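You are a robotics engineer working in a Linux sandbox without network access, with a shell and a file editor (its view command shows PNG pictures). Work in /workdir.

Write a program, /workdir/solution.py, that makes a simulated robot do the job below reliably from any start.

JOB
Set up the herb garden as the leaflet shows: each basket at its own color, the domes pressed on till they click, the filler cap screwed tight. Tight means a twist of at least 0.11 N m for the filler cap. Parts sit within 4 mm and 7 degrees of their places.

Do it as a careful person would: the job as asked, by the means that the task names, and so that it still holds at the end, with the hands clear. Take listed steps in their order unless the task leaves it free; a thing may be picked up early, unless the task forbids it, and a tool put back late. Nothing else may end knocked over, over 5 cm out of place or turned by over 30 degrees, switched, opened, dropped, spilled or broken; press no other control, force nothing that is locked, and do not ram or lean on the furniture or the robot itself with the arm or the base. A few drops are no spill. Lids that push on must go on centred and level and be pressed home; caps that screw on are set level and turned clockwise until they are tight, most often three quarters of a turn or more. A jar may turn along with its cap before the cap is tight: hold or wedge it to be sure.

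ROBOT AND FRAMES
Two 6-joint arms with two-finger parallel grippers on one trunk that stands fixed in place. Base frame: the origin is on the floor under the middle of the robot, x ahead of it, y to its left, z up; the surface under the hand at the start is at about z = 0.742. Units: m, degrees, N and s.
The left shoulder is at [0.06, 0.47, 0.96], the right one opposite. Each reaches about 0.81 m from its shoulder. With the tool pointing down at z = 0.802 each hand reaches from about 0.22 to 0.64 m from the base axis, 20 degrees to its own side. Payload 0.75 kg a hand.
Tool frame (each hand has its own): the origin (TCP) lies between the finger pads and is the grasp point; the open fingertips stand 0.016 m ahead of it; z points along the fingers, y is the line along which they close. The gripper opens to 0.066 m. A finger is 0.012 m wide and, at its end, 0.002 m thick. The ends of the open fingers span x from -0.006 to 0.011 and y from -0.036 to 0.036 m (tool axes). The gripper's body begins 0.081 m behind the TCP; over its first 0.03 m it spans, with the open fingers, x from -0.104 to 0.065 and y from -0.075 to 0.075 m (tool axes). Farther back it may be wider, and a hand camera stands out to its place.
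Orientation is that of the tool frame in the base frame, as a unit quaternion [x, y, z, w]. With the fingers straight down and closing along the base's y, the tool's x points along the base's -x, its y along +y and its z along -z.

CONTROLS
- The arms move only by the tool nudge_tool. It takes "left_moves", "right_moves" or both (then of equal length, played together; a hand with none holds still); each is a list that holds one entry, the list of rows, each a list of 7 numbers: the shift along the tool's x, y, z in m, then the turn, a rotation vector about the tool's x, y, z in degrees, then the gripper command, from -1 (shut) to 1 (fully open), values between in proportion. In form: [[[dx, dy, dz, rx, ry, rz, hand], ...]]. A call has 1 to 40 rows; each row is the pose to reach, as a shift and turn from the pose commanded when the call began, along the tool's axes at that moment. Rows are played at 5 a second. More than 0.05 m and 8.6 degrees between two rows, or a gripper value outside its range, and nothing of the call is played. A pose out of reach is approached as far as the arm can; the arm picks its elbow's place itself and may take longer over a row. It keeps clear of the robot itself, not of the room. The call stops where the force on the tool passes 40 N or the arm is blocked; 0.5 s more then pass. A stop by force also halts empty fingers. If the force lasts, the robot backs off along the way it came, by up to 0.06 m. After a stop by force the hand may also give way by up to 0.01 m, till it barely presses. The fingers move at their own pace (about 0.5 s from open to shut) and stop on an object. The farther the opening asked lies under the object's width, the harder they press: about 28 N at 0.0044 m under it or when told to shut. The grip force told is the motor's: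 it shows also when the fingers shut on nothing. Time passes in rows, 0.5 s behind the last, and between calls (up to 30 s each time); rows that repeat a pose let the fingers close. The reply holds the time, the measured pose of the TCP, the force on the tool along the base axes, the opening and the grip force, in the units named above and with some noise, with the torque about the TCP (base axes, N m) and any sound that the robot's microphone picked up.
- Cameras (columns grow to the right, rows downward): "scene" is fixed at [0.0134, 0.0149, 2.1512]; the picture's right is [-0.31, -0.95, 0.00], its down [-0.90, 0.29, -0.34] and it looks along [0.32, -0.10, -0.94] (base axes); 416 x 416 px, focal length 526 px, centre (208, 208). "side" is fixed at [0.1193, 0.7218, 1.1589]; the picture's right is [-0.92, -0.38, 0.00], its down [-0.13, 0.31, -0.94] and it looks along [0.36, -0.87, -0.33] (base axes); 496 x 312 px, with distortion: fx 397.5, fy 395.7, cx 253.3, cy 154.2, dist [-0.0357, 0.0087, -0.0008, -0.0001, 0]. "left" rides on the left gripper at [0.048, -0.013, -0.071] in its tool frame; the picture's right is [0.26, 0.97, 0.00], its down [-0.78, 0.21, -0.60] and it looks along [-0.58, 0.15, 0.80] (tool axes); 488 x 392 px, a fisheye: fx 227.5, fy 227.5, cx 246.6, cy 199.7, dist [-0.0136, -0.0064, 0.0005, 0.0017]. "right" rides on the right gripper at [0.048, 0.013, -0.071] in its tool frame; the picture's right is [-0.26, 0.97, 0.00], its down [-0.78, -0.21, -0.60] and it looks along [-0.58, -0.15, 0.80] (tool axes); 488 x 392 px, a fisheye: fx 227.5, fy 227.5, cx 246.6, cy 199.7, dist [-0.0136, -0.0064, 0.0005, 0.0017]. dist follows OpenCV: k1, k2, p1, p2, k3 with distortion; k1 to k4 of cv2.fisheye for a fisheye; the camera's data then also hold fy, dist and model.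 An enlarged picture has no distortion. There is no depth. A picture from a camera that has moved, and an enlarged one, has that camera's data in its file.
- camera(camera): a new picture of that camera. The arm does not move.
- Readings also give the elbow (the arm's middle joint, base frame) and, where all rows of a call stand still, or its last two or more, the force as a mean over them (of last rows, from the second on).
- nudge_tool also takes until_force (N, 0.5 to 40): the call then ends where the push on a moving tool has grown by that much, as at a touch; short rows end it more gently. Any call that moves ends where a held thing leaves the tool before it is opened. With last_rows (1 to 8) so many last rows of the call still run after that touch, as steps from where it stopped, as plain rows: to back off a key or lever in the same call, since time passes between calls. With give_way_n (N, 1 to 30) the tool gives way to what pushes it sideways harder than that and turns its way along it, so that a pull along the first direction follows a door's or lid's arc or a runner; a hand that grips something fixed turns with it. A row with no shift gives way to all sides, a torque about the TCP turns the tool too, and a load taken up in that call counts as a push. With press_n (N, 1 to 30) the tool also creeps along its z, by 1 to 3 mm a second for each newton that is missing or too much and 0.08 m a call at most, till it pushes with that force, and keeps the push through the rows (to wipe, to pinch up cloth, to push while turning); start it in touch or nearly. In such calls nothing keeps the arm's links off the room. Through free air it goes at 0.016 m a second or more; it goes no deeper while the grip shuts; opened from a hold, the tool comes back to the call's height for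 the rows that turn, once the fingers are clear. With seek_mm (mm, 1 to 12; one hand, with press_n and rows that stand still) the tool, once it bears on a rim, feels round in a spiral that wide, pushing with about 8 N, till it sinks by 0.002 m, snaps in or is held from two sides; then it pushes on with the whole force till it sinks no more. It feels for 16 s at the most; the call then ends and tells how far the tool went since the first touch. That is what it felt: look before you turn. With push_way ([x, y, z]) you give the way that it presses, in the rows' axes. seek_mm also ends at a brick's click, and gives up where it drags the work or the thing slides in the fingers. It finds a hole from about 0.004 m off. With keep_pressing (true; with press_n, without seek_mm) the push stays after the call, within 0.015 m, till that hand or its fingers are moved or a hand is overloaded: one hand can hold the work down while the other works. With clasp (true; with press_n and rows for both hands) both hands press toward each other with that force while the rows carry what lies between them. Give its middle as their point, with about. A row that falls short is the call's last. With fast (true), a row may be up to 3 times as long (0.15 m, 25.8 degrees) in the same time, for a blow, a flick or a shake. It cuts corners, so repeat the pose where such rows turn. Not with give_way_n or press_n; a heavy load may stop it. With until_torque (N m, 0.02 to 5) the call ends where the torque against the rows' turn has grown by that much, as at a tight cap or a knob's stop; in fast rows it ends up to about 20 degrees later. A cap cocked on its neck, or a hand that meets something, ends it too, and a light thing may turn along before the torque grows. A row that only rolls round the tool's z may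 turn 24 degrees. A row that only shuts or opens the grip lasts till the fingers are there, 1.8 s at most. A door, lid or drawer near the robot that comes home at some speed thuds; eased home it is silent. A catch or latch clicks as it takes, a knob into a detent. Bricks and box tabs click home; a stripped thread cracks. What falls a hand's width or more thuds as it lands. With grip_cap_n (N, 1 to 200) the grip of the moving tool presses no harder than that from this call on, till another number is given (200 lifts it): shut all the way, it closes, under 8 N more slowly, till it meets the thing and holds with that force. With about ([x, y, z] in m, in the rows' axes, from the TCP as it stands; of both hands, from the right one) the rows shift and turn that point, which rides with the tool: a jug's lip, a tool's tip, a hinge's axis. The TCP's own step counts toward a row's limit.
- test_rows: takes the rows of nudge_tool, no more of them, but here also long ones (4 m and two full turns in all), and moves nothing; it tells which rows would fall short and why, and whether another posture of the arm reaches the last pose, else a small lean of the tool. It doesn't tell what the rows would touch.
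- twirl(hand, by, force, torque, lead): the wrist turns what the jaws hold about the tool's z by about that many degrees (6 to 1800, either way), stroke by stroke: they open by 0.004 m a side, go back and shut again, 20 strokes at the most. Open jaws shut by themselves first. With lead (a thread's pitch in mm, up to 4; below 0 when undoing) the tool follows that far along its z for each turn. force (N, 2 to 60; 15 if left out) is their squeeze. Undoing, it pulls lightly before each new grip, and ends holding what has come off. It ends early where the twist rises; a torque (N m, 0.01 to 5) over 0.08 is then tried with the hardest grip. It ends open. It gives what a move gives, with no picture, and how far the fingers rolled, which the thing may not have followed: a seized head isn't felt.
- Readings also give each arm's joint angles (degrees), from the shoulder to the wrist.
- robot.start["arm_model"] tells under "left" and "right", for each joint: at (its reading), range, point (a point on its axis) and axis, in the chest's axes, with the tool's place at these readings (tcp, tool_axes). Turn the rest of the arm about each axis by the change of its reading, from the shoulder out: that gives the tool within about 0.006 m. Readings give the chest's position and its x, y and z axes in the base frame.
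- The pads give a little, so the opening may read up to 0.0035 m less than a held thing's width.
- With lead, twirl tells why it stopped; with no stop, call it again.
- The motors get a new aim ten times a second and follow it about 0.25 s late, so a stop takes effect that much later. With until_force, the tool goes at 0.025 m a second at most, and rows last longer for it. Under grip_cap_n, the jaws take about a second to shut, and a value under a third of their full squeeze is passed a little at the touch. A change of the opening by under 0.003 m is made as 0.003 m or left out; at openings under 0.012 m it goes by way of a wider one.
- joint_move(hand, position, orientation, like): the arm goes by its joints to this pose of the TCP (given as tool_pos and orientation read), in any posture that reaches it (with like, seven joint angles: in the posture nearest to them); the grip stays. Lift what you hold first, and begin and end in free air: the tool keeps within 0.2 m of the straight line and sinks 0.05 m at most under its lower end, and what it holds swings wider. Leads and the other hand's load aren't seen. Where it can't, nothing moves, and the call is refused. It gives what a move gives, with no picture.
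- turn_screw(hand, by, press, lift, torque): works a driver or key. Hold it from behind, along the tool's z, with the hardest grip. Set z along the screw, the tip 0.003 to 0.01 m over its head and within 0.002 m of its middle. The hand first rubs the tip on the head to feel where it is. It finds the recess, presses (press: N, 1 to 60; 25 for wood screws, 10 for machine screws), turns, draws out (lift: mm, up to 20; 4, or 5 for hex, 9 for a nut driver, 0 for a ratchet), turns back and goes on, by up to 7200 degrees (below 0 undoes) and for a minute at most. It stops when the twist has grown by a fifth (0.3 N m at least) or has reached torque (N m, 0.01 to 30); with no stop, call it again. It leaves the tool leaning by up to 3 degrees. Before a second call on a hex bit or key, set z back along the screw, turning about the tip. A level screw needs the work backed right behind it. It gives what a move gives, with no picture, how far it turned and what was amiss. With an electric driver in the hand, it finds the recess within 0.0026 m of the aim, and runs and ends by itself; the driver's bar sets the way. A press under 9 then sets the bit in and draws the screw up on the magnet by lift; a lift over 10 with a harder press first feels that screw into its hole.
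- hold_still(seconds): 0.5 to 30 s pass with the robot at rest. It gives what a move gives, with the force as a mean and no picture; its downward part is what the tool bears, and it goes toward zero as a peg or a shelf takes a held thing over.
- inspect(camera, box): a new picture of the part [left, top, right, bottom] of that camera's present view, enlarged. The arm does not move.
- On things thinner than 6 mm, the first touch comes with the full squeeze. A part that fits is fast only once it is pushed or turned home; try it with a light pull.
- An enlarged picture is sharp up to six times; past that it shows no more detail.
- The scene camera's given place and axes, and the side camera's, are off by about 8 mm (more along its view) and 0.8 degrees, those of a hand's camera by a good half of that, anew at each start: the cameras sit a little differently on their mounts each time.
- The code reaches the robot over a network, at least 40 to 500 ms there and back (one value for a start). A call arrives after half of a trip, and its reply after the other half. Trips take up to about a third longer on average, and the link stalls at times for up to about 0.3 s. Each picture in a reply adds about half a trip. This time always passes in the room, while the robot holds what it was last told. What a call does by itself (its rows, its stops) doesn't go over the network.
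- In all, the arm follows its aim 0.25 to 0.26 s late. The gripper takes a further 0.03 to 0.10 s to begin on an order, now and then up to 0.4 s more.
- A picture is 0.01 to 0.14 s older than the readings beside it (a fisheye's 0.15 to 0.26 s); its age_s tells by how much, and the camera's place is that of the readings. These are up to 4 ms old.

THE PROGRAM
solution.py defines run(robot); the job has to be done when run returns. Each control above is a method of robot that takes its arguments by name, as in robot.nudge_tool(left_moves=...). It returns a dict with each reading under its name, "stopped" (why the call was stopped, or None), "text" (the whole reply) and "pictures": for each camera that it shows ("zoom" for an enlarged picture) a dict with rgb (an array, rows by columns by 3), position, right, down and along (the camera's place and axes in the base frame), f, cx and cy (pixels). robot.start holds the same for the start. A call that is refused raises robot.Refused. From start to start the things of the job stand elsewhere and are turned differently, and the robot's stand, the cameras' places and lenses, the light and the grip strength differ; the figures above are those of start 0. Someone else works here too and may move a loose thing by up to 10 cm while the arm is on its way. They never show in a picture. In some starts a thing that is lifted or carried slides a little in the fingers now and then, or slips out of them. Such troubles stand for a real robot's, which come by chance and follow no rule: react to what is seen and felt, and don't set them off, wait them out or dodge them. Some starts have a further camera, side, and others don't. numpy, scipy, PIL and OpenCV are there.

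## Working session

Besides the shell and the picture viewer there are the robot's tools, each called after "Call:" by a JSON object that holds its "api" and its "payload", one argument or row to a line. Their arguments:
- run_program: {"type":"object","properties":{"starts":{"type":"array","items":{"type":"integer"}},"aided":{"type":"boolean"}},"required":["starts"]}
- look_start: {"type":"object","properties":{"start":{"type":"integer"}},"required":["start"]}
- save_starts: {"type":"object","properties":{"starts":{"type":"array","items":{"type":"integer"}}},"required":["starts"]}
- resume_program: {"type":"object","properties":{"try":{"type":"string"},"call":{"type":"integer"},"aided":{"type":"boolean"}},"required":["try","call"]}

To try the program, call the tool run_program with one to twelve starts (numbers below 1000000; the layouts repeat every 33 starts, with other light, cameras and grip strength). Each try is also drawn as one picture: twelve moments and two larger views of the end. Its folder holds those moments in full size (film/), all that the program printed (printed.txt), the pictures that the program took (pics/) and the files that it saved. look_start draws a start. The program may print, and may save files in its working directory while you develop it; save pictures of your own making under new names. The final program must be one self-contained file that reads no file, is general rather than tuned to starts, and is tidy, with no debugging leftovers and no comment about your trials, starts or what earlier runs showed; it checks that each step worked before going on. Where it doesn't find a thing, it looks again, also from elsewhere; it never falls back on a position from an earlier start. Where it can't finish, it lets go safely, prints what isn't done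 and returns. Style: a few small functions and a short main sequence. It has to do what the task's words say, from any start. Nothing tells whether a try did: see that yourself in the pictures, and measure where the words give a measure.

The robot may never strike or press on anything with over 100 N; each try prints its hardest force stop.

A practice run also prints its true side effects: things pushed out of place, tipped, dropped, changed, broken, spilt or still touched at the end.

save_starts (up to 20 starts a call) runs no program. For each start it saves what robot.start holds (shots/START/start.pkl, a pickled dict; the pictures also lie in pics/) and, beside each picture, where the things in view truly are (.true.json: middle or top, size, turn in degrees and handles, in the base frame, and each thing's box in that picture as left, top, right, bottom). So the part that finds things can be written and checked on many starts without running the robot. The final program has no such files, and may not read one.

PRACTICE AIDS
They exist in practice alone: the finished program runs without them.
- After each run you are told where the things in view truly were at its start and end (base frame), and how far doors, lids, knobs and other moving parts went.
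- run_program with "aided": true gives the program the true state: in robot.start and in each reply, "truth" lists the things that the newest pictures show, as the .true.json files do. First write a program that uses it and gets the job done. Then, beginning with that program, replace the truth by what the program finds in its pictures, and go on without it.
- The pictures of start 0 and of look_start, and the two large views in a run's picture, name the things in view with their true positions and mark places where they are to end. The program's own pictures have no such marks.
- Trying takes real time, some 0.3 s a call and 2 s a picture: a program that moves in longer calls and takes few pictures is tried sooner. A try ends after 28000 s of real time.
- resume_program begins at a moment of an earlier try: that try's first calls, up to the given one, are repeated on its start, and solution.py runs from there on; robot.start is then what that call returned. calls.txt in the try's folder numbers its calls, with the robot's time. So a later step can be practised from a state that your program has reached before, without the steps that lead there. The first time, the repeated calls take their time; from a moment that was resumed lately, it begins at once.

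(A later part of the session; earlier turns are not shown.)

```bash
cd /workdir && cat src/y_main.py && cat src/l_look.py
```

```text
# ---------------------------------------------------------------- the job

def left_to_right(parts):
    return sorted(parts, key=lambda part: -part.T[1, 3])


def steps(bench):
    """Each part with its seat, in the leaflet's order."""
    yield bench.pump, Seat(bench.tank, (*CRADLE, FLOOR))
    on_tank = bench.deck, Seat(bench.tank, (0, 0, RIM - LIP))
    yield on_tank
    yield bench.cap, Seat(bench.deck, (*NECK, NECK_TOP - 3), fasten=screw)
    yield on_tank  # the screwing may have shifted it
    for colour, hole in zip(label_colours(bench), HOLES):
        yield bench.baskets[colour], Seat(bench.deck, (*hole, DECK_TOP - FLANGE))
    baskets = left_to_right(bench.baskets.values())
    for sponge, basket in zip(left_to_right(bench.sponges), baskets):
        yield sponge, Seat(basket, (0, 0, 3), above=9)
    for dome, basket in zip(left_to_right(bench.domes), baskets):
        yield dome, Seat(basket, (0, 0, 39), above=2, fasten=press)
    yield bench.post, Seat(bench.tank, (*SOCKET, SOCKET_FLOOR + 80), within=5)
    yield bench.lamp, Seat(bench.post, (0, -LAMP_SOCKET[1], 80 - LAMP.depth / MM), within=8)


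def install(bench, part, seat):
    if not seat.holds(part):
        move(bench, part, seat)
    if not seat.holds(part):
        return False
    if seat.fasten:
        seat.fasten(bench, part, seat)
    elif not seat.above:
        seat.settle(part)
    return True


def attempt(work, bench, part, *seat):
    """Repeats a piece of work till it is done. After a trouble it frees the hands and finds the part again."""
    bench.link.clicks, troubled = 0, False
    for _ in range(9):
        try:
            if troubled:
                free_hands(bench)
                find_again(bench, part, *seat)
                troubled = False
            if work(bench, part, *seat):
                return
        except Trouble as trouble:
            print(f'{part.name}: {trouble}')
            troubled = True
    raise Trouble(f'the {part.name} could not be fitted')


def withdraw(bench):
    """Takes the hands away. What they cannot put down is let go in the end."""
    for count in range(4):
        try:
            free_hands(bench)
            return call_up(bench, None)
        except Trouble as trouble:
            print(f'withdrawing: {trouble}')
        for arm in bench.arms:
            arm.load = None if count else arm.load


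def run(robot):
    bench = Bench(robot)
    done = {bench.leaflet, bench.tank}
    try:
        look_around(bench)
        for part in bench.known(*done, bench.pump, bench.deck):
            if hemmed_in(bench, part):
                attempt(fetch, bench, part)
        for part, seat in steps(bench):
            done.discard(part)
            attempt(install, bench, part, seat)
            done.add(part)
    except Trouble as trouble:
        print(f'Stopped, as {trouble}. Not done:', ', '.join(part.name for part in bench.parts if part not in done))
    withdraw(bench)


# ---------------------------------------------------------------- looking around

def views(bench, arm, spots):
    """Pictures with a target before the fingers, from those spots that the arm can get to. A spot is the target,
    the heading from the way out from the shoulder, the tool's tilt and its distance."""
    if not any(other.load for other in bench.arms):
        call_up(bench, arm)
    for target, heading, tilt, distance in spots:
        out = target - arm.foot[:3, 3]
        T = pose(target, Z * (np.arctan2(out[1], out[0]) + arm.side * heading * DEG)) @ pose(turn=Y * (180 - tilt) * DEG)
        T = arm.lifted(T @ pose(distance * np.array([0.2, 0, -1])), 0, 0.56)
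        if within_limits(arm.aim(T), 3 * DEG) and bench.hand_room(T, OPEN, bench.things()) > 0.02:
            arm.opening = OPEN
            travel(bench, arm, T)
            yield arm.shoot()


def calibrate(bench, arm):
    """Learns the arm's errors from views of the parts in several postures."""
    parts, oriented = bench.known(bench.leaflet), False
    if not parts:
        raise Trouble('the scene camera does not show the parts')
    far = parts[0].T[:3, 3]
    near = np.array([0.38, 0.3 * arm.side, far[2]])
    for view in views(bench, arm, ((far, 0, 0, 0.24), (near, 0, 0, 0.2), (near, 70, -15, 0.16), (far, 50, 20, 0.2),
                                   (far, -30, 25, 0.18))):
        oriented = oriented or bench.orient(view, parts)
        for part in bench.known():
            if oriented and np.linalg.norm((part.T - view.T)[:3, 3]) < 0.42:
                bench.observe(view, part)
    if not oriented:
        raise Trouble(f'the {arm.name} camera does not show the parts')


def nearest_arm(bench, point):
    return min(bench.arms, key=lambda arm: np.linalg.norm(point - arm.foot[:3, 3]))


def table_views(bench, hints):
    """Pictures from the hands' cameras: of these points first, then of the whole table."""
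    for point in hints:
        yield from views(bench, nearest_arm(bench, point), [(point, 0, 20, 0.08), (point, 0, 35, 0.16)])
    places = ((0.3, 0.58), (0.55, 0.55), (0.6, 0.25), (0.45, 0.05), (0.24, 0.15), (0.26, 0.35))
    for posture, arm in product(((0, -10, 0.24), (60, -25, 0.16)), bench.arms[::-1]):
        yield from views(bench, arm, [(np.array([x, y * arm.side, bench.table.T[2, 3]]), *posture) for x, y in places])


def sweep(bench, parts):
    """Looks over the table till all of these parts are found: warily, and then once more."""
    for wary in (True, False):
        pictures = table_views(bench, [part.lost_at for part in parts if part.lost_at is not None])
        while (missing := [part for part in parts if not part.located]) and (view := next(pictures, None)):
            bench.find([view], missing, wary)
    if missing:
        raise Trouble('no camera shows the ' + ' or the '.join(part.name for part in missing))


def look_around(bench):
    for arm in bench.arms:
        arm.reset()
        arm.rise(max(1.03 - arm.tool.T[2, 3], 0.01))
    call_up(bench, None)
    overview = bench.overview()
    bench.find(overview, bench.parts)
    bench.find(overview, [bench.leaflet], wary=False)
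    for arm in bench.arms:
        calibrate(bench, arm)
    call_up(bench, None)
    bench.find(overview, bench.parts)
    sweep(bench, [part for part in bench.parts if part is not bench.leaflet])
    bench.map_table(overview)


def seen_in(bench, view, parts):
    return [part for part in dict.fromkeys(parts) if bench.observe(view, part)]


def look(bench, arm, *parts):
    """Takes a picture with the hand's camera; returns those of the parts that it finds there."""
    return seen_in(bench, arm.shoot(), parts)


def look_on(bench, arm, target, radius):
    """Sets the free hand to watch a place from the side."""
    for view in islice(views(bench, arm, [(target, heading, 60, 0.32) for heading in (-45, -25, 0)]), 1):
        arm.gaze = view.around(target, radius)


def garden(bench):
    """The tank and all that is built on it."""
    parts = [bench.tank]
    for holder in parts:
        parts += [part for part in bench.parts if part.parent is holder]
    return parts


def from_above(bench, part, radius):
    """An enlarged picture of what lies around the part, with both arms out of the way."""
    call_up(bench, None)
    return bench.scene.zoom(*bench.scene.shoot().around(part.middle, radius))


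def find_garden(bench):
    """Makes sure of where the garden stands; it may have been pushed."""
    view, parts = from_above(bench, bench.tank, 0.3), garden(bench)
    if not seen_in(bench, view, [part for part in parts if part in (bench.tank, bench.deck)]):
        bench.tank.slide(50, 15)
        if not bench.orient(view, parts):
            raise Trouble('the tank does not show')


def shows(bench, part):
    """Looks at a part of the garden from several sides and tells whether it is there."""
    spots = [(part.middle, heading, 35, 0.09) for heading in (-35, 0, 35)]
    seen = [part in seen_in(bench, view, garden(bench)) for view in views(bench, nearest_arm(bench, part.middle), spots)]
    return 2 * sum(seen) > len(seen)


def label_colours(bench):
    """The colours of the deck's labels, hole by hole."""
    def hue(logs):
        return unit(logs - logs.mean(-1, keepdims=True))
    view = from_above(bench, bench.deck, 0.2)
    bench.observe(view, bench.deck)
    spots = np.array([[(x + u, v, DECK_TOP) for u in range(-18, 19, 2) for v in range(-49, -39)] for x, _ in HOLES])
    labels = hue(np.log(view.sample(view.pixels(apply(bench.deck.T, spots * MM))).mean(1) + 8))
    baskets = hue(np.array([(COLOURS[name][0], 0, COLOURS[name][1]) for name in bench.baskets]))
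    return [list(bench.baskets)[k] for k in linear_sum_assignment(labels @ baskets.T, maximize=True)[1]]
```

```bash
cd /workdir && cat src/i_arm.py src/j_bench.py src/h_map.py
```

```text
# ---------------------------------------------------------------- moving an arm

PLAY, SPAN, FULL_SPAN = spread(0.35, 0.1), 0.588, 0.603
STIFFNESS = np.array([150, 265, 227, 80, 80, 30])
# A joint rests behind its command by so many degrees: in any case, for each N m of weight,
# for the way that it last turned, and for that way and each N m. The spreads of these follow.
LAG = np.radians([(0, 0, 0.17, 0), (-0.16, -0.12, 0.2, 0.085), (0, -0.09, 0.42, 0), (0, -0.5, 0.15, 0),
                  (0, -0.24, 0.2, 0), (0, 0, 0.2, 0)])
LAG_SPREAD = np.radians([(0.03, 0, 0.06, 0), (0.1, 0.02, 0.1, 0.02), (0.1, 0.02, 0.12, 0), (0.05, 0.1, 0.06, 0),
                         (0.05, 0.1, 0.06, 0), (0.05, 0, 0.06, 0)])


class Arm:
    def __init__(self, link, name, belief):
        self.link, self.name, self.side = link, name, 1 if name == 'left' else -1
        self.foot = pose((0.06, 0.47 * self.side, 0.96))
        self.home = pose((0.21, 0.58 * self.side, 1.08), Z * 0.6 * self.side) @ pose(turn=Y * np.pi)
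        self.shoulder = Frame(belief, None, self.foot, spread(1, (0.1, 0.1, 0)))
        self.joints = Joints(belief, self.shoulder)
        self.tool = Frame(belief, self.joints, pose(), PLAY)
        self.command, self.opening, self.squeeze, self.load, self.hold, self.gaze = None, OPEN, 200, None, None, None
        self.read(link.start)
        self.mount = inv(self.foot @ chain(self.joints.read)[6]) @ View(link.start['pictures'][name], None).given
        self.camera = Camera(link, name, belief, self.tool, self.mount, spread((3, 3.5, 7), 0.25))
        self.lag, self.lag_cov = LAG.T.flatten(), np.diag(LAG_SPREAD.T.flatten() ** 2)

    def read(self, reply):
        turn = Rotation.from_quat(reply[self.name + '_orientation']).as_matrix()
        self.note(pose(reply[self.name + '_tool_pos'], turn))
        self.width, self.angles = reply[self.name + '_grip_width'], reply[self.name + '_joint angles']
        self.push, self.torque = reply[self.name + '_wrist_force'][2], -turn[:, 2] @ reply[self.name + '_torque']

    def note(self, T):
        """Takes in the tool's pose as the motors tell it."""
        q = joints_for(inv(self.foot) @ T)
        keep = np.exp(-np.linalg.norm(q - self.joints.read) ** 2 / 0.5)
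        self.tool.put(self.joints, moved(pose(), keep * twist(self.tool.local)), PLAY, keep)
        self.joints.read = q
        self.joints.shift(0)

    @property
    def holding(self):
        return self.load is not None and self.width > 6 * MM

    def holds(self):
        """The grip as it is now, which is preferred, and as it was meant."""
        return [Grip(inv(self.load.local), self.hold.width, -10), self.hold]

    def shoot(self):
        view = self.camera.shoot()
        self.note(view.given @ inv(self.mount))
        self.camera.fingers = finger_shape(round(self.width / MM))
        return view

    def aim(self, T):
        """The joint readings at which the tool truly is at the pose T."""
        return joints_for(inv(self.shoulder.T @ self.joints.origin) @ T @ inv(self.tool.local)) - self.joints.zero

    def reached(self, q):
        return self.shoulder.T @ self.joints.origin @ chain(q + self.joints.zero)[6] @ self.tool.local

    def lifted(self, T, height, span):
        """The pose T lifted, and drawn in till the wrist is within the span from the shoulder."""
        wrist = apply(raised(T, height), -HAND * Z) - self.shoulder.T[:3, 3] - self.joints.origin[:3, 3]
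        excess = np.hypot(*wrist[:2]) - np.sqrt(max(span ** 2 - wrist[2] ** 2, 0.01))
        return pose(np.r_[-unit(wrist[:2]) * max(excess, 0), height]) @ T

    def ascent(self, T, height, span=SPAN, plumb=0):
        """Joint readings along the way up from the pose T, as far as the arm can go. An outstretched arm draws in,
        but not before the height plumb."""
        poses = [self.lifted(T, h, np.clip(FULL_SPAN - (h - plumb) / 3, SPAN, FULL_SPAN))
                 for h in np.linspace(0, height, int(height / 0.015) + 2)]
        path = self.aim(np.array(poses + [self.lifted(T, height, span)] * (span < SPAN)))
        if not within_limits(path[0]):
            raise Trouble('it is out of reach')
        return path[np.logical_and.accumulate(within_limits(path))]

    def above(self, T, height):
        return self.reached(self.ascent(T, height)[-1])

    def reset(self):
        """Makes the commanded pose known, which all rows are reckoned from."""
        T = self.foot @ chain(self.ascent(self.tool.T, 0.015)[-1])[6]
        self.read(self.link.call('joint_move', hand=self.name, position=T[:3, 3].tolist(), like=list(self.angles),
                                 orientation=Rotation.from_matrix(T[:3, :3]).as_quat().tolist()))
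        self.command = joints_for(inv(self.foot) @ T)

    def play(self, commands):
        """Sends joint commands as rows."""
        self.gaze = None
        for first in range(0, len(commands), 40):
            start, batch = inv(chain(self.command)[6]), commands[first:first + 40]
            rows = [[*twist(start @ chain(q)[6]) / (1, 1, 1, DEG, DEG, DEG), 2 * self.opening / OPEN - 1] for q in batch]
            reply = self.link.call('nudge_tool', grip_cap_n=self.squeeze, **{self.name + '_moves': [np.array(rows).tolist()]})
            self.read(reply)
            self.command = self.joints.read if reply['stopped'] else batch[-1]
            if reply['stopped']:
                raise Trouble(reply['stopped'])

    def follow(self, path, pace, push=None):
        """Moves along joint readings, leading each joint by its lag. A move that may touch something
        is given a push: the force in N with which it bears down."""
        if not within_limits(path).all():
            raise Trouble('it is out of reach')
        commands, last = [self.command], self.joints.read
        lift = (self.load.kind.weight if self.load else 0) - (push or 0)
        for q in path:
            frames, way = chain(q), np.tanh((q - last) * len(path) / (0.05 * DEG))
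            load = weight(frames)
            terms = np.hstack([np.diag(term) for term in (np.ones(6), load, way, way * np.abs(load))])
            lead = terms @ self.lag + lift * jacobian(frames)[2] / STIFFNESS
            commands += [last + lead, q + lead]
            last = q
        self.play(timed(np.array(commands), pace))
        if push is None:
            if np.linalg.norm((self.tool.T - self.reached(last))[:3, 3]) > 0.015:
                raise Trouble('something is in the way')
            self.learn(terms, np.abs(way) > 0.7, last - self.joints.read, np.linalg.norm(last - commands[0]))

    def learn(self, terms, driven, miss, stride):
        """Improves the lags from where a move through free air has ended."""
        back = np.linalg.pinv(jacobian(chain(self.joints.read)), 0.01)
        scatter = back @ spread((0.6, 0.6, 1), 0.12) @ back.T + (0.06 * DEG) ** 2 * np.eye(6)
        self.lag_cov[:6, :6] += min(0.05 + stride, 0.6) * scatter
        H = terms[driven]
        gain = self.lag_cov @ H.T @ np.linalg.inv(H @ self.lag_cov @ H.T + scatter[driven][:, driven])
        self.lag += gain @ np.clip(miss[driven], -DEG, DEG)
        self.lag_cov -= gain @ H @ self.lag_cov

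    def line(self, goal, push=None):
        step = twist(inv(self.tool.T) @ goal)
        count = int(max(np.linalg.norm(step[:3]) / 0.012, np.linalg.norm(step[3:]) / 0.1)) + 1
        self.follow(self.aim(np.array([moved(self.tool.T, step * (k + 1) / count) for k in range(count)])), 0.5, push)

    def rise(self, height, plumb=0):
        path = self.ascent(self.tool.T, plumb + height, plumb=plumb)
        self.follow(path[len(path) > 1:], 0.5, push=0)

    def grip(self, opening, squeeze=200):
        self.opening, self.squeeze = min(opening, OPEN), squeeze
        self.play([self.command] * 3)


def timed(path, pace):
    """Rows along a path of joint commands that start and end gently and keep to the limits of a row."""
    poses = [chain(q)[6] for q in path]
    steps = np.array([twist(inv(a) @ b) for a, b in zip(poses, poses[1:])])
    lengths = np.max([np.linalg.norm(steps[:, :3], axis=1) / 0.042, np.linalg.norm(steps[:, 3:], axis=1) / (8 * DEG),
                      np.abs(np.diff(path, axis=0)).max(1) / (12 * DEG)], 0)
    count = int(lengths.sum() / pace) + 3
    speeds = np.minimum(np.minimum(np.arange(count) + 1, count - np.arange(count)) / 3, 1)
    marks = np.r_[np.cumsum(speeds) / speeds.sum(), 1] * lengths.sum()
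    return np.column_stack([np.interp(marks, np.r_[0, np.cumsum(lengths)], joint) for joint in path.T])


# ---------------------------------------------------------------- the work place

BASKETS = ('blue', 'green', 'orange', 'purple', 'yellow')


class Bench:
    """The arms, the cameras and all that is known of the things on the table."""

    def __init__(self, robot):
        self.link, self.belief = link, belief = Link(robot), Belief()
        self.table = Frame(belief, None, pose(0.742 * Z), spread((0, 0, 8), (0.1, 0.1, 0)))
        self.scene = Camera(link, 'scene', belief, None, View(robot.start['pictures']['scene'], None).given,
                            spread((6, 6, 12), 0.6))
        self.arms = [Arm(link, name, belief) for name in ('left', 'right')]
        self.parts, self.top, self.clutter = [], np.zeros(CELLS, np.uint8), np.zeros(CELLS, bool)
        self.leaflet, self.tank = self.add('leaflet', LEAFLET, 'white'), self.add('tank', TANK, 'white')
        self.deck, self.lamp = self.add('deck', DECK, 'dark'), self.add('lamp', LAMP, 'white')
        self.post = self.add('post', POST, 'grey')
        self.baskets = {colour: self.add(colour + ' basket', BASKET, colour) for colour in BASKETS}
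        self.cap, self.pump = self.add('filler cap', CAP, 'blue'), self.add('pump', PUMP, 'dark')
        self.sponges = [self.add('sponge', SPONGE, 'brown') for _ in HOLES]
        self.domes = [self.add('dome', DOME, 'clear') for _ in HOLES]
        for arm in self.arms:
            view, fingers = View(robot.start['pictures'][arm.name], arm.camera), finger_shape(round(arm.width / MM))
            self.accept(Fit(view, arm.tool, lambda T: fingers.edges, inv(arm.mount), self.doubt(view, arm.tool)))

    def add(self, name, kind, colour):
        self.parts.append(Part(self.belief, name, kind, colour))
        return self.parts[-1]

    def other(self, arm):
        return self.arms[1 - self.arms.index(arm)]

    def known(self, *but):
        return [part for part in self.parts if part.located and part not in but]

    def squash(self, part):
        """How a soft part is pressed flat by the fingers that hold it."""
        for arm in self.arms:
            if arm.load is part and part.kind.soft:
                across, share = part.local[1, :3], np.clip(1 - (arm.width + 0.7 * MM) / arm.hold.width, 0, 0.25)
                return pose(turn=np.eye(3) - share * np.outer(across, across))
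        return pose()

    def edges(self, view, part, T):
        """The edge points of a part that can be seen when T is its pose in the camera."""
        shape, T = part.kind.shape, T @ self.squash(part)
        eye = np.linalg.inv(T)[:3, 3]
        edges = shape.seen_from(eye)
        edges = edges[view.shows(view.project(apply(T, edges[:, :3])))]
        screens = [(other.kind.shape, inv(other.T) @ view.T @ T, -0.3 * MM) for other in self.known(part)]
        screens += [(shape, pose(), -0.15 * MM), (view.camera.fingers, view.camera.local @ view.aim @ T, 0.8 * MM)]
        screens += [(gripper_shape(round(arm.width / MM)), inv(arm.tool.T) @ view.T @ T, MM)
                    for arm in self.arms if arm.camera is not view.camera]
        for screen, U, margin in screens:
            edges = edges[~screen.hides(apply(U, edges[:, :3]), apply(U, eye), margin)]
        return turned(self.squash(part), edges)

    def doubt(self, view, frame):
        """Covariance of a frame's pose in the camera."""
        H = frame.slope_in(view.camera)
        return H @ self.belief.cov @ H.T + spread(0.3, 0.2)

    def fit(self, view, part):
        return Fit(view, part, lambda T: self.edges(view, part, T), inv(view.T) @ part.T, self.doubt(view, part))

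    def accept(self, fit, least=0.55):
        if fit.share > least:
            step = twist(inv(fit.frame.T) @ fit.view.T @ fit.T)
            trust = np.linalg.inv(np.eye(6) + fit.info @ slack(fit.T, fit.middle))
            self.belief.update(fit.frame.slope_in(fit.view.camera), trust @ fit.info, trust @ (fit.pull + fit.info @ step))
        return fit.share > least

    def observe(self, view, part):
        """Follows a part in a picture. Where its outline fits poorly, it may have slid in the fingers or,
        which takes more to believe, been knocked."""
        fit, sure = self.fit(view, part), 0.6 if part.colour == 'clear' and part.parent is self.table else 0.71
        held = part.parent is view.camera.parent
        if fit.count > 25 and fit.share < (0.96 if held else 0.87):
            other = wide_fit(view, part, lambda T: self.edges(view, part, T), self.doubt(view, part) + part.jolt(), 10)
            margin = 0.03 + (0 if held else 3 * np.exp(-2 * max(other.merit, -3)))
            if other.count > 25 and other.share > sure and other.merit > fit.merit + margin:
                part.loosen(part.jolt())
                fit = other
        jump = np.linalg.norm(apply(view.T @ fit.T, fit.middle) - apply(part.T, fit.middle))
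        return self.accept(fit, min(0.55 + 0.05 * jump / MM, sure)) and fit.count >= 20

    def orient(self, view, parts):
        """Finds a group of parts all at once, where the group's pose in the camera is far from sure."""
        def edges_at(T):
            return np.vstack([turned(U, self.edges(view, part, T @ U)) for part, U in layout])
        layout, cov = [(part, inv(parts[0].T) @ part.T) for part in parts], self.belief.cov.copy()
        found = self.accept(wide_fit(view, parts[0], edges_at, self.doubt(view, parts[0]), 40), 0.6)
        self.belief.cov += 0.03 * (cov - self.belief.cov)
        return found

    def find(self, views, parts, wary=True):
        """Looks all over the table for those of the parts that are missing, in the pictures of one camera.
        A wary search takes only what shows plainly."""
        def trial(score, T):
            part.attach(self.table, (4, 4, 0.1), (0.1, 0.1, 5), self.table.T @ T)
            fit = self.fit(max(views, key=lambda view: view.margin(apply(part.T, part.kind.shape.corners()))), part)
            surprise = part.surprise(wary) + 0.3 * covers(self.clutter, part.middle)
            return (fit.share > 0.5) * (score + fit.share - surprise), score, T, fit
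        chart, fits = TableMap(views, self), []
        for part in [part for part in parts if not part.located]:
            trials = [trial(*candidate) for candidate in chart.candidates(part)[:6]]
            worth, score, T, fit = max(trials, key=itemgetter(0), default=(0,) * 4)
            if trials and fit.share < 0.85 and not part.kind.round:
                trials += [trial(score - 0.15, pose(T[:3, 3]) @ U @ pose(turn=T[:3, :3])) for U in turns(18)]
                worth, score, T, fit = max(trials, key=itemgetter(0))
            part.forget()
            if worth > 0.9 and fit.share > 0.62 * wary:
                part.attach(self.table, 0, 0, fit.view.T @ fit.T)
                fits.append((fit, T))
        for fit, T in fits:
            fit.frame.attach(self.table, (100, 100, 0.1), (0.1, 0.1, 20), self.table.T @ T)
            self.accept(fit, 0)

    def overview(self):
        """Enlarged pictures of the whole table from the scene camera."""
        whole = self.scene.shoot()
        ground = whole.pixels([(x, y, 0.74) for x in np.linspace(0.25, 0.7, 5) for y in np.linspace(-0.6, 0.45, 10)])
        middles = np.unique(np.clip(np.round(4 * ground / whole.size), 1, 3), axis=0) * whole.size / 4
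        return [self.scene.zoom(middle, whole.size[0] / 4) for middle in middles]

    def map_table(self, views):
        """Notes where things show that are not of the kit, and the rest of the table's top."""
        chart = TableMap(views, self)
        self.clutter = chart.seen & ~chart.bare & ~ndimage.binary_dilation(chart.shadows(self.things()), iterations=5)
        self.top = chart.top * ~ndimage.binary_opening(self.clutter, np.ones((9, 9)))

    def room(self, points, things):
        """How far points are from the table, the robot's base plate and these shapes at their poses."""
        gaps = np.minimum(points[..., 2] - self.table.T[2, 3], BASE_PLATE.distance(points) - 0.005)
        low, high = points.reshape(-1, 3).min(0) - 0.03, points.reshape(-1, 3).max(0) + 0.03
        for shape, T in things:
            corners = apply(T, shape.corners())
            if (corners.max(0) > low).all() and (corners.min(0) < high).all():
                gaps = np.minimum(gaps, shape.distance(apply(inv(T), points)))
        return gaps

    def things(self, *but):
        return [(part.kind.shape, part.T) for part in self.known(*but) if part.parent not in but]

    def hand_room(self, tools, width, things):
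        """Room around the gripper at these poses; more is asked for the farther from the fingertips."""
        dots = gripper_dots(width)
        return (self.room(spread_out(tools, dots), things) - 0.04 * (TIP[2] - dots[:, 2])).min(-1)


def slack(T, middle):
    """What a single picture cannot tell of a part whose pose in the camera is T, about the middle of what it shows."""
    sight = apply(T, middle)
    far, A = np.linalg.norm(sight), carry(pose(middle, T[:3, :3].T @ rot(cross(Z, unit(sight)))))
    return A @ spread((0.1 + 0.4 * far, 0.1 + 0.4 * far, 2 * far + 6 * far ** 2), (1.2 * far, 1.2 * far, 0.2 * far)) @ A.T


def turned(T, edges):
    return np.column_stack([apply(T, edges[:, :3]), edges[:, 3:6] @ T[:3, :3].T, edges[:, 6:9] @ T[:3, :3].T, edges[:, 9]])


def spread_out(poses, points):
    return points @ poses[..., :3, :3].swapaxes(-1, -2) + poses[..., None, :3, 3]


# ---------------------------------------------------------------- finding things by colour

# Red and blue against green, and brightness, as logarithms against the table's colour: means, then spreads.
COLOURS = {'table': (0, 0, -0.05, 0.025, 0.022, 0.35), 'white': (0.09, 0.085, 0.1, 0.028, 0.028, 0.35),
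           'grey': (0.075, 0.12, -0.15, 0.045, 0.045, 0.28), 'clear': (-0.018, 0.068, 0.1, 0.025, 0.024, 0.25),
           'dark': (-0.04, 0.16, -1.2, 0.11, 0.1, 0.35), 'brown': (0.41, -0.3, -1.2, 0.12, 0.2, 0.4),
           'green': (-1.2, -0.65, -0.6, 0.4, 0.22, 0.5), 'yellow': (0.28, -1.4, -0.2, 0.08, 0.4, 0.5),
           'blue': (-1.0, 0.45, -0.5, 0.35, 0.15, 0.5), 'purple': (0.87, 1.15, -1.5, 0.3, 0.35, 0.7),
           'orange': (0.76, -1.15, -0.6, 0.14, 0.35, 0.5), 'shade': (-0.07, -0.03, -0.8, 0.08, 0.06, 0.25)}
CELL, CORNER, CELLS = 2 * MM, np.array([0.1, -0.85]), np.array([500, 800])
BASE_PLATE = Shape(box(-200, 180, -620, 620, 773, 835), *(cone(102, 835, 102, 910, at=(60, y)) for y in (-470, 470)))
PARKED_ARM = Shape(*gripper_shape(66).solids, box(-50, 340, -45, 45, -245, -130))


def colours_of(rgb, table):
    """For each colour's name, the pixels that may have that colour."""
    light = np.log(rgb + 8) - np.log(table + 8)
    values = np.stack([light[..., 0] - light[..., 1], light[..., 2] - light[..., 1], light[..., 1]], -1)
    costs = np.array([(((values - c[:3]) / c[3:]) ** 2).sum(-1) for c in np.float32(list(COLOURS.values()))])
    return {name: (cost < costs.min(0) + 3) & (cost <= costs[0]) & (cost < 14) for name, cost in zip(COLOURS, costs)}


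def covers(region, points):
    cells = np.clip(np.int32((points[..., :2] - CORNER) / CELL), 0, CELLS - 1)
    return region[cells[..., 0], cells[..., 1]] > 0


def hull(region):
    """The convex outline round the large pieces of a region, filled."""
    region = cv2.morphologyEx(np.uint8(region), cv2.MORPH_OPEN, np.ones((7, 7)))
    pieces = cv2.findContours(region, cv2.RETR_EXTERNAL, cv2.CHAIN_APPROX_SIMPLE)[0]
    pieces = [piece for piece in pieces if cv2.contourArea(piece) >= 0.15 * max(map(cv2.contourArea, pieces))]
    return cv2.fillConvexPoly(0 * region, cv2.convexHull(np.vstack(pieces)), 1) if pieces else region


class TableMap:
    """Pictures of one camera, thrown onto the table's plane and sorted by colour. top is what surely is
    the table's top; ground takes in its shaded borders too."""

    def __init__(self, views, bench):
        self.bench, table, camera = bench, bench.table, views[0].camera
        self.eye = apply(inv(table.T), views[0].T[:3, 3])
        flat = CORNER + CELL * np.indices(CELLS).transpose(1, 2, 0)
        points = apply(table.T, np.dstack([flat, 0 * flat[..., 0]]))
        rgb, self.seen = np.zeros(points.shape, np.float32), np.zeros(CELLS, bool)
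        for view in views:
            pixels = view.pixels(points)
            shown = view.shows(pixels, 1)
            rgb[shown], self.seen = view.sample(pixels)[shown], self.seen | shown
        if camera.parent:
            local = apply(inv(camera.parent.T), points[self.seen])
            self.seen[self.seen] = ~camera.fingers.hides(local, camera.local[:3, 3], 1.5 * MM)
        self.seen &= ~self.shadows([(BASE_PLATE, pose())] + [(PARKED_ARM, arm.home) for arm in bench.arms if not camera.parent])
        rgb = cv2.GaussianBlur(rgb, (0, 0), 0.8)
        middle = self.seen & (np.abs(flat - (0.47, 0)) < (0.2, 0.45)).all(2) & ~self.shadows(bench.things())
        top = middle & (rgb[..., 1] >= np.percentile(rgb[middle, 1], 30))
        for _ in range(2):
            self.colours = colours_of(rgb, np.median(rgb[top] / rgb[top, 1:2], 0) * np.median(rgb[top, 1]))
            top = self.colours['table'] & middle
        self.bare = self.seen & (self.colours['table'] | self.colours['shade'])
        self.top = hull(self.seen & self.colours['table'])
        self.ground = hull(self.top | self.bare & cv2.dilate(self.top, np.ones((51, 51))))

    def cells(self, points):
        """Where points above the table appear in the map."""
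        scale = self.eye[2] / np.maximum(self.eye[2] - points[..., 2:], 0.02)
        return (self.eye[:2] + scale * (points[..., :2] - self.eye[:2]) - CORNER) / CELL

    def shadow(self, shape, T, low=(0, 0), size=CELLS):
        mask = np.zeros(size, np.uint8)
        for solid in shape.solids:
            corners = (self.cells(apply(T, solid.corners)) - low)[:, ::-1]
            cv2.fillConvexPoly(mask, cv2.convexHull(np.int32(8 * corners)), 1, shift=3)
        return mask > 0

    def shadows(self, things):
        return np.any([self.shadow(shape, inv(self.bench.table.T) @ T) for shape, T in things], 0)

    def match(self, shape, T, marks, reach):
        """How well the part's shadow fits the marks near the pose T, and the pose where it fits best."""
        cells = self.cells(apply(T, shape.corners()))
        low, size = np.int32(cells.min(0)) - 4, np.int32(np.ptp(cells, axis=0)) + 10
        inside = np.float32(self.shadow(shape, T, low, size))
        ring = cv2.dilate(inside, np.ones((7, 7))) - inside
        window = cv2.warpAffine(marks, np.float32([[1, 0, reach - low[1]], [0, 1, reach - low[0]]]),
                                tuple(size[::-1] + 2 * reach))
        scores = (cv2.matchTemplate(window, inside / inside.sum(), cv2.TM_CCORR)
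                  - cv2.matchTemplate(np.maximum(window, 0), ring / ring.sum(), cv2.TM_CCORR))
        step = np.array(np.unravel_index(scores.argmax(), scores.shape)) - reach
        return scores.max(), pose(np.r_[step * CELL, 0]) @ T

    def candidates(self, part):
        """Scores and poses on the table at which the part may be, the best first. Once lost, it may have toppled."""
        free = (self.seen & ~self.shadows(self.bench.things())) * cv2.dilate(self.ground, np.ones((15, 15)))
        free, own = cv2.erode(free, np.ones((3, 3))), self.colours[part.colour]
        marks = np.float32(free * np.select([own, self.bare], [1, -0.2 if part.colour == 'clear' else -0.7], -0.2))
        blobs = cv2.morphologyEx(free * own, cv2.MORPH_CLOSE, np.ones((3, 3)))
        _, _, stats, middles = cv2.connectedComponentsWithStats(cv2.morphologyEx(blobs, cv2.MORPH_OPEN, np.ones((3, 3))))
        shape, rests, found = part.kind.shape, part.kind.rests[:1 if part.lost_at is None else None], []
        area = self.shadow(shape, pose((0.45, 0, 0)) @ rests[0]).sum()
        for stat, middle in zip(stats[1:], middles[1:]):
            if 0.25 * area < stat[4] < 10 * area:
                reach = int(max(stat[2:4]) / 3 + 4)
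                for rest in rests:
                    upright = part.kind.round and abs(rest[2, 2]) > 0.9
                    tries = [self.match(shape, self.centred(shape, T @ rest, middle[::-1]), marks, reach)
                             for T in turns(1 if upright else 48)]
                    for i, (score, T) in enumerate(tries):
                        if score >= max(0.15, tries[i - 1][0], tries[(i + 1) % len(tries)][0]):
                            found.append(self.match(shape, T, marks, reach))
        return sorted([(score, T) for score, T in found if self.likely(part.kind, T)], key=lambda pair: -pair[0])

    def likely(self, kind, T):
        """All things stand on the table; the leaflet faces its reader, and the parts lie within reach."""
        middle = apply(T, kind.middle)
        near = any(np.linalg.norm(middle[:2] - arm.foot[:2, 3]) < 0.8 for arm in self.bench.arms)
        return covers(self.ground, middle) and (T[0, 1] > 0.5 if kind is LEAFLET else near)

    def centred(self, shape, T, cell):
        for _ in range(4):
            cells = self.cells(apply(T, shape.corners()))
            T = pose(np.r_[0.9 * CELL * (cell - (cells.max(0) + cells.min(0)) / 2), 0]) @ T
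        return T
```

```bash
cd /workdir && cat src/e_parts.py src/n_finish.py
```

```text
# ---------------------------------------------------------------- the kit (mm; z up from each part's foot)

RIM, FLOOR, CRADLE, SOCKET, SOCKET_FLOOR = 67, 6, (-70, 24), (0, 67.5), 30
LIP, DECK_TOP, NECK, NECK_TOP = 6.5, 10.7, (100, 33), 19.7
HOLES = [(57 * k, -12) for k in range(-2, 3)]
FLANGE, LAMP_SOCKET = 36, (0, 46)


def tank_shape():
    s = Shape(box(-150, 150, -55, -51, 0, 65.4), box(-150, 150, 51, 55, 0, 65.4), box(-150, -146, -55, 55, 0, 65.4),
              box(146, 150, -55, 55, 0, 65.4), box(-150, 150, -55, 55, 0, FLOOR), box(-15.5, 15.5, 55, 80, 0, 65.7))
    s.frame(-150, 150, -55, 55, 65.4, (30, 14), gap=6)
    s.frame(-146.2, 146.2, -51.2, 51.2, 65.4, (10, 4), 1, gap=6)
    s.frame(-150, 150, -55, 55, 0.2, (20, 8), gap=6)
    s.frame(-11.4, 11.4, 59.2, 75.9, 65.7, (7, 6), 1, gap=1)
    s.line((-15, 80, 65.7), (15, 80, 65.7), 6, Y)
    x, y = CRADLE
    for e in (-1, 1):
        s.line((e * 15.5, 57, 65.7), (e * 15.5, 80, 65.7), 5, e * X)
        s.line((e * 15.5, 80, 5), (e * 15.5, 80, 65), 5, e * X)
        s.line((x + e * 24, y - 17, 13.8), (x + e * 24, y + 17, 13.8), 4, e * X)
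        for f in (-1, 1):
            s.line((x + e * 14, y + f * 19, 13.8), (x + e * 22, y + f * 19, 13.8), 2, f * Y)
    return s


def deck_shape():
    s = Shape(box(-150, 150, -55, 55, LIP, DECK_TOP), cone(12, DECK_TOP, 12, NECK_TOP, at=NECK),
              box(-145, 145, -50, 50, 0, LIP))
    s.frame(-150, 150, -55, 55, DECK_TOP, (30, 12), 1, gap=2)
    s.frame(-150, 150, -55, 55, LIP, (30, 12), 1, gap=2)
    for x, y in HOLES:
        s.circle(15.5, DECK_TOP, 16, x, y)
        s.frame(x - 22.1, x + 22.1, -52, -36.7, DECK_TOP + 0.2, (6, 3), -1, gap=1)
    s.circle(12, NECK_TOP, 12, *NECK)
    s.circle(9, NECK_TOP, 12, *NECK, step=1)
    s.block(-29.8, 29.8, 22, 34, 7, 30.8, 2.5, (4, 1, 1))
    return s


def basket_shape():
    s = Shape(cone(12.4, 0, 14.7, FLANGE), cone(21, FLANGE, 21, 39), cone(15.5, 39, 15.5, 50))
    for r, z, count in ((15.5, 50, 24), (13.4, 50, 24), (21, FLANGE, 32), (21, 39, 32), (12.4, 0.2, 24)):
        s.circle(r, z, count)
    s.side((0, 0, 0), 12.4, (0, 0, FLANGE), 14.7, 8)
    s.side((0, 0, 39), 15.5, (0, 0, 50), 15.5, 3)
    return s


def sponge_shape():
    s = Shape(cone(9.1, 0, 11.9, 34), cone(11.9, 34, 11.8, 56))
    s.circle(11.8, 56, 24)
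    s.circle(9.1, 0.1, 24)
    s.circle(3, 56.1, 6, step=1)
    s.side((0, 0, 0), 9.1, (0, 0, 34), 11.9, 10)
    s.side((0, 0, 34), 11.9, (0, 0, 56), 11.8, 7)
    return s


def dome_shape():
    s = Shape(cone(19.1, 0, 18.95, 21), cone(18.95, 21, 15.8, 28.3), cone(15.8, 28.3, 8.4, 31.5))
    s.circle(19.1, 0.1, 48)
    s.side((0, 0, 0), 19.1, (0, 0, 21), 18.95, 8)
    s.shoulder(8.3, 21.3, 10.5, 40)
    s.circle(16, 28.8, 40, step=-2)
    return s


def pump_shape():
    s = Shape(cone(5, 34, 5, 46))
    s.block(-19.9, 19.9, -14.9, 14.9, 0, 33.8, 2.5, (10, 8, 8))
    s.circle(5, 46, 14)
    s.circle(3.2, 46, 10, step=1)
    return s


def cap_shape():
    s = Shape(cone(16.5, 0, 16.2, 15.3, 4, 17))
    s.circle(16.5, 0.2, 40)
    s.circle(16.2, 15.3, 32)
    s.side((0, 0, 0), 16.5, (0, 0, 14), 16.5, 5)
    return s


def post_shape():
    s = Shape()
    s.block(-10.75, 10.75, -7.9, 7.9, -79.9, 79.9, 0.3, (8, 6, 24))
    return s


def lamp_shape():
    s = Shape()
    s.block(-109.9, 109.9, -58.4, -8.2, 0.3, 18, 4, (30, 10, 2))
    s.block(-15.3, 15.3, -9, 36, 0.2, 17.9, 0.6, (0, 10, 0))
    s.block(-15.3, 15.3, 33.8, 58.4, 0, 30.6, 0.3, (8, 6, 6))
    for x in np.linspace(50, 90, 7):
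        for e in (-1, 1):
            s.frame(e * x - 1, e * x + 1, -47.3, -19.3, 18.2, (1, 2), 1)
    return s


def leaflet_shape():
    s = Shape(Solid([(x, y, z) for x in (-210, 210) for y, z in ((0, 0), (0, 4), (150.5, 265), (150.5, 0))]))
    s.line((-210, 0, 3), (210, 0, 3), 30, -Y)
    s.line((-210, 150.5, 265), (210, 150.5, 265), 30, Y)
    for e in (-1, 1):
        s.line((e * 210, 0, 4), (e * 210, 150.5, 265), 20, e * X)
    return s


TIP, OPEN, SPARE = np.array([4.2, 0, 15]) * MM, 66 * MM, 10 * MM


@cache
def finger_shape(width):
    """Both fingers in the tool's frame, at an opening in mm."""
    s = Shape()
    for e in (-1, 1):
        def at(x, y, z):
            return np.array([x, e * (y + width / 2), z])
        tip = [at(x, y, 16.3) for x in (-0.6, 8.9) for y in (0, 1.7)]
        root = [at(x, y, z) for x, z in ((19.3, -38), (-26, -53), (19, -53)) for y in (6.3, 26.7)]
        bulge = [at(x, y, z) for x, z in ((19, -38), (27.5, -48), (27, -55), (-26, -53), (20, -82), (-20, -82))
                 for y in (7, 27)]
        s.solids += [Solid(tip + root), Solid(bulge)]
        s.line(at(8, 0, 16.5), at(0.3, -0.2, 16.1), 8, Z, 1)
        s.line(at(-0.6, -0.2, 16), at(-25.1, 6.6, -51), 24, -X, 1)
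        s.line(at(8.7, 1.66, 16.54), at(16.6, 20.5, -24.1), 20, e * Y, 1)
        s.line(at(11, 1.17, 5.7), at(19.3, 5.9, -37.6), 6, X)
        s.line(at(2.3, 1.9, -2), at(-16.8, 7.1, -55), 8, X)
    return s


@cache
def gripper_shape(width):
    """Fingers, rail, camera, side block and wrist."""
    return Shape(*finger_shape(width).solids, box(-25, 25, -75, 75, -105, -81), box(38, 65, -25, 25, -90, -67),
                 box(-104, -50, -24, 24, -150, -97), box(-34, 34, -40, 40, -220, -105))


def gripper_dots(width):
    return gripper_shape(round(min(width, OPEN) / MM)).dots


def turns(count):
    return [pose(turn=Z * 2 * np.pi * k / count) for k in range(count)]


@dataclass(eq=False)
class Grip:
    """A way to hold a part: the tool's pose in the part's frame."""
    T: np.ndarray
    width: float
    cost: float


def grips(point, width, headings=(0,), tilts=range(-40, 51, 10), cost=0):
    """Grips with the fingertips at a point, in mm. Tilted fingers reach a little past it."""
    return [Grip(pose(np.array(point) * MM, Z * heading * DEG) @ pose(4 * MM * np.sin(tilt * DEG) * X, Y * (180 - tilt) * DEG)
                 @ pose(-TIP), width * MM, cost) for heading in headings for tilt in tilts]


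class Kind:
    """What is known of a sort of part: alike are the turns that leave it the same; its weight and the squeeze
    that it bears are in N. Its feet are the points that go into its seat, by depth and with so much play, in mm.
    On its way in, its leading edge dips by lean degrees, along x and y; a part that goes over its seat dips the other
    edge. rests are the turns in degrees with which it can lie on the table, the usual one first. Soft parts give in a grip."""

    def __init__(self, shape, alike, ways=(), weight=0, squeeze=28, soft=False, depth=0, play=1, feet=(0 * X,),
                 lean=(0, 0), rests=(0 * X,)):
        self.shape, self.alike, self.round = shape, np.array(alike), len(alike) > 4
        self.weight, self.squeeze, self.soft, self.lean = weight, squeeze, soft, np.r_[lean, 0] * DEG
        self.depth, self.play, self.feet = depth * MM, play * MM, np.array(feet) * MM
        self.grips = [grip for grip in ways if shape.distance(apply(grip.T, gripper_dots(grip.width + SPARE))).min() > MM]
        self.rests = [self.lying(turn * DEG) for turn in rests]
        self.middle = (shape.corners().max(0) + shape.corners().min(0)) / 2

    def lying(self, turn):
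        """The part's pose on the table after this turn."""
        return pose(-Z * apply(pose(turn=turn), self.shape.corners())[:, 2].min(), turn)


ROUND, FAR = turns(24), range(20, 61, 5)
LEAFLET, TANK = Kind(leaflet_shape(), turns(1)), Kind(tank_shape(), turns(1))
PUMP = Kind(pump_shape(), turns(2), grips((0, 0, 24), 40, (90,)) + grips((0, 0, 24), 30)
            + grips((0, 0, 38), 10, range(0, 180, 30), (0, 10, 20), 3)
            + grips((0, 0, 41), 10, range(0, 180, 30), FAR, 4), weight=0.6, depth=8,
            feet=((-20, 0, 0), (20, 0, 0)), lean=(4, 5), rests=(0 * X, 90 * X, 90 * Y))
DECK = Kind(deck_shape(), turns(1), grips((0, 28, 19), 12, (0, 180)) + grips((0, 27, 19), 59.6, (90, -90), cost=8),
            weight=2.2, depth=LIP, play=0.9, feet=((-145, 0, 0), (145, 0, 0), (0, -50, 0), (0, 50, 0)), lean=(0.7, 2.5))
CAP = Kind(cap_shape(), ROUND, grips((0, 0, 8), 33), squeeze=18, depth=3, rests=(0 * X, 90 * X))
BASKET = Kind(basket_shape(), ROUND, grips((0, 0, 45), 31) + grips((0, 0, 46), 31, tilts=FAR, cost=2),
              squeeze=15, depth=FLANGE, play=2, rests=(0 * X, 76.6 * X))
SPONGE = Kind(sponge_shape(), ROUND, grips((0, 0, 47), 23.6) + grips((-2, 0, 51), 23.6, tilts=FAR, cost=3),
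              squeeze=6, soft=True, depth=47, play=2.5, rests=(0 * X, 86 * X))
DOME = Kind(dome_shape(), ROUND, grips((0, 0, 14), 38) + grips((-1, 0, 17), 38, tilts=FAR, cost=3),
            squeeze=8, soft=True, depth=11, play=1.2, lean=(-10, -10), rests=(0 * X, 90 * X))
POST = Kind(post_shape(), [T @ U for T in turns(2) for U in (pose(), pose(turn=X * np.pi))],
            grips((0, 0, 20), 22, (90,), range(-130, -29, 10)) + grips((0, 0, 20), 16, (0,), range(-130, -29, 10), 1),
            weight=0.6, depth=36, play=0.7, feet=((-11, 0, -80), (11, 0, -80)), lean=(7, 9), rests=(90 * X, 90 * Y))
LAMP = Kind(lamp_shape(), turns(1), grips((0, 5, 8), 30.6, (90, -90)) + grips((0, 16, 8), 30.6, (90, -90), cost=1)
            + grips((0, 3, 12), 30.6, (90,), FAR, 3) + grips((0, 7, 14), 30.6, (90,), FAR, 4)
            + grips((30, -33.3, 8), 50, (0, 180), cost=3) + grips((-30, -33.3, 8), 50, (0, 180), cost=3),
            weight=1.5, depth=26, play=0.7, feet=((-11, 46, 0), (11, 46, 0)), lean=(-6, -8))


# ---------------------------------------------------------------- screwing and pressing

PITCH, TIGHT, JOINT_DRAG = 3 * MM, 0.11, 0.075
PRODS = grips((0, 0, 33), 0, tilts=range(-30, 51, 10))


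def best_stroke(bench, cap):
    """The arm and the holds on the cap, in clockwise order, of the longest easy stroke."""
    tools, costs = options(bench, cap, cap.T, 0.02)
    best = (0, None, None)
    for a, g, first in np.ndindex(costs.shape):
        order = (first - np.arange(15)) % len(ROUND)
        smooth = np.abs(np.diff(bench.arms[a].aim(tools[g, order]), axis=0)).max(1) < 35 * DEG
        count = np.cumprod((costs[a, g, order] < costs.min() + 5) & np.r_[True, smooth]).sum()
        count -= 1 - count % 2
        if count > 1:
            merit = (count - 1) / (3 + costs[a, g, order[:count]].mean())
            best = max(best, (merit, bench.arms[a], inv(cap.T) @ tools[g, order[:count]]), key=itemgetter(0))
    if not best[0]:
        raise Trouble('no arm can turn it')
    return best[1:]


def stroke(arm, cap, holds, squeeze):
    """Grips the cap, turns it piece by piece while bearing down, and goes back with open fingers. The stroke ends
    where two pieces running meet the twist of a tight cap; returns for each piece whether it did."""
    arm.grip(0, squeeze)
    firm = []
    for k in range(2, len(holds), 2):
        arm.follow(arm.aim(raised(cap.T @ holds[k - 1:k + 1], -k * PITCH / len(ROUND))), 0.7, push=4)
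        firm.append(arm.torque > JOINT_DRAG - TIGHT * arm.tool.T[2, 2])
        if sum(firm[-2:]) == 2:
            break
    arm.grip(arm.width + 2 * SPARE)
    arm.follow(arm.aim(cap.T @ holds[k::-1]), 1, push=0)
    return firm


def screw(bench, cap, seat):
    """Turns the cap, stroke by stroke, till it is down on the deck and withstands the twist."""
    arm, holds = best_stroke(bench, cap)
    reach_for(bench, arm, cap, holds[0], cap.kind.grips[0].width)
    firm = []
    while len(firm) < 2 * len(ROUND):
        firm += stroke(arm, cap, holds, cap.kind.squeeze if len(firm) < 1.2 * len(ROUND) else 28)
        bench.tank.slide(1.5, 0.7)
        cap.loosen(spread((0.3, 0.3, 1), 0.5))
        if cap not in look(bench, arm, *garden(bench)) or not seat.holds(cap):
            raise Trouble('it does not show on the neck')
        if sum(firm[-2:]) == 2 and cap.local[2, 3] < (DECK_TOP + 2) * MM:
            return arm.rise(0.04)
        arm.line(cap.T @ holds[0], push=0)
    raise Trouble('it does not get tight')


def press(bench, dome, seat):
    """Presses on the dome's top with the shut fingers, harder and harder till it clicks."""
    if bench.link.clicks:
        return
    tools, costs = options(bench, dome, seat.T, 0.02, PRODS)
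    a, g, k = cheapest(costs)
    arm, hold = bench.arms[a], inv(dome.T) @ tools[g, k]
    tips = apply(hold, gripper_dots(0))
    hold[:3, 3] += 32 * MM * Z - tips[tips[:, 2] < tips[:, 2].min() + 0.5 * MM].mean(0)
    dome.tried.append(PRODS[g])
    call_up(bench, arm)
    travel(bench, arm, arm.above(dome.T @ hold, 0.02))
    if dome not in look(bench, arm, *garden(bench)):
        raise Trouble('it does not show on the basket')
    arm.opening, push = 3 * MM, 6
    arm.line(raised(dome.T @ hold, 5 * MM))
    arm.line(dome.T @ hold, push=3)
    arm.line(pose((seat.T - dome.T)[:3, 3]) @ dome.T @ hold, push=push)
    while not bench.link.clicks and arm.push < 31 and push < 50:
        push += min(9, 34 - arm.push)
        arm.line(arm.tool.T, push=push)
    arm.rise(0.02)
    arm.opening = OPEN
    arm.rise(0.02)
    dome.loosen(spread((0.5, 0.5, 2), 2))
    look(bench, arm, *garden(bench))
    if not bench.link.clicks:
        raise Trouble('it did not click')
```

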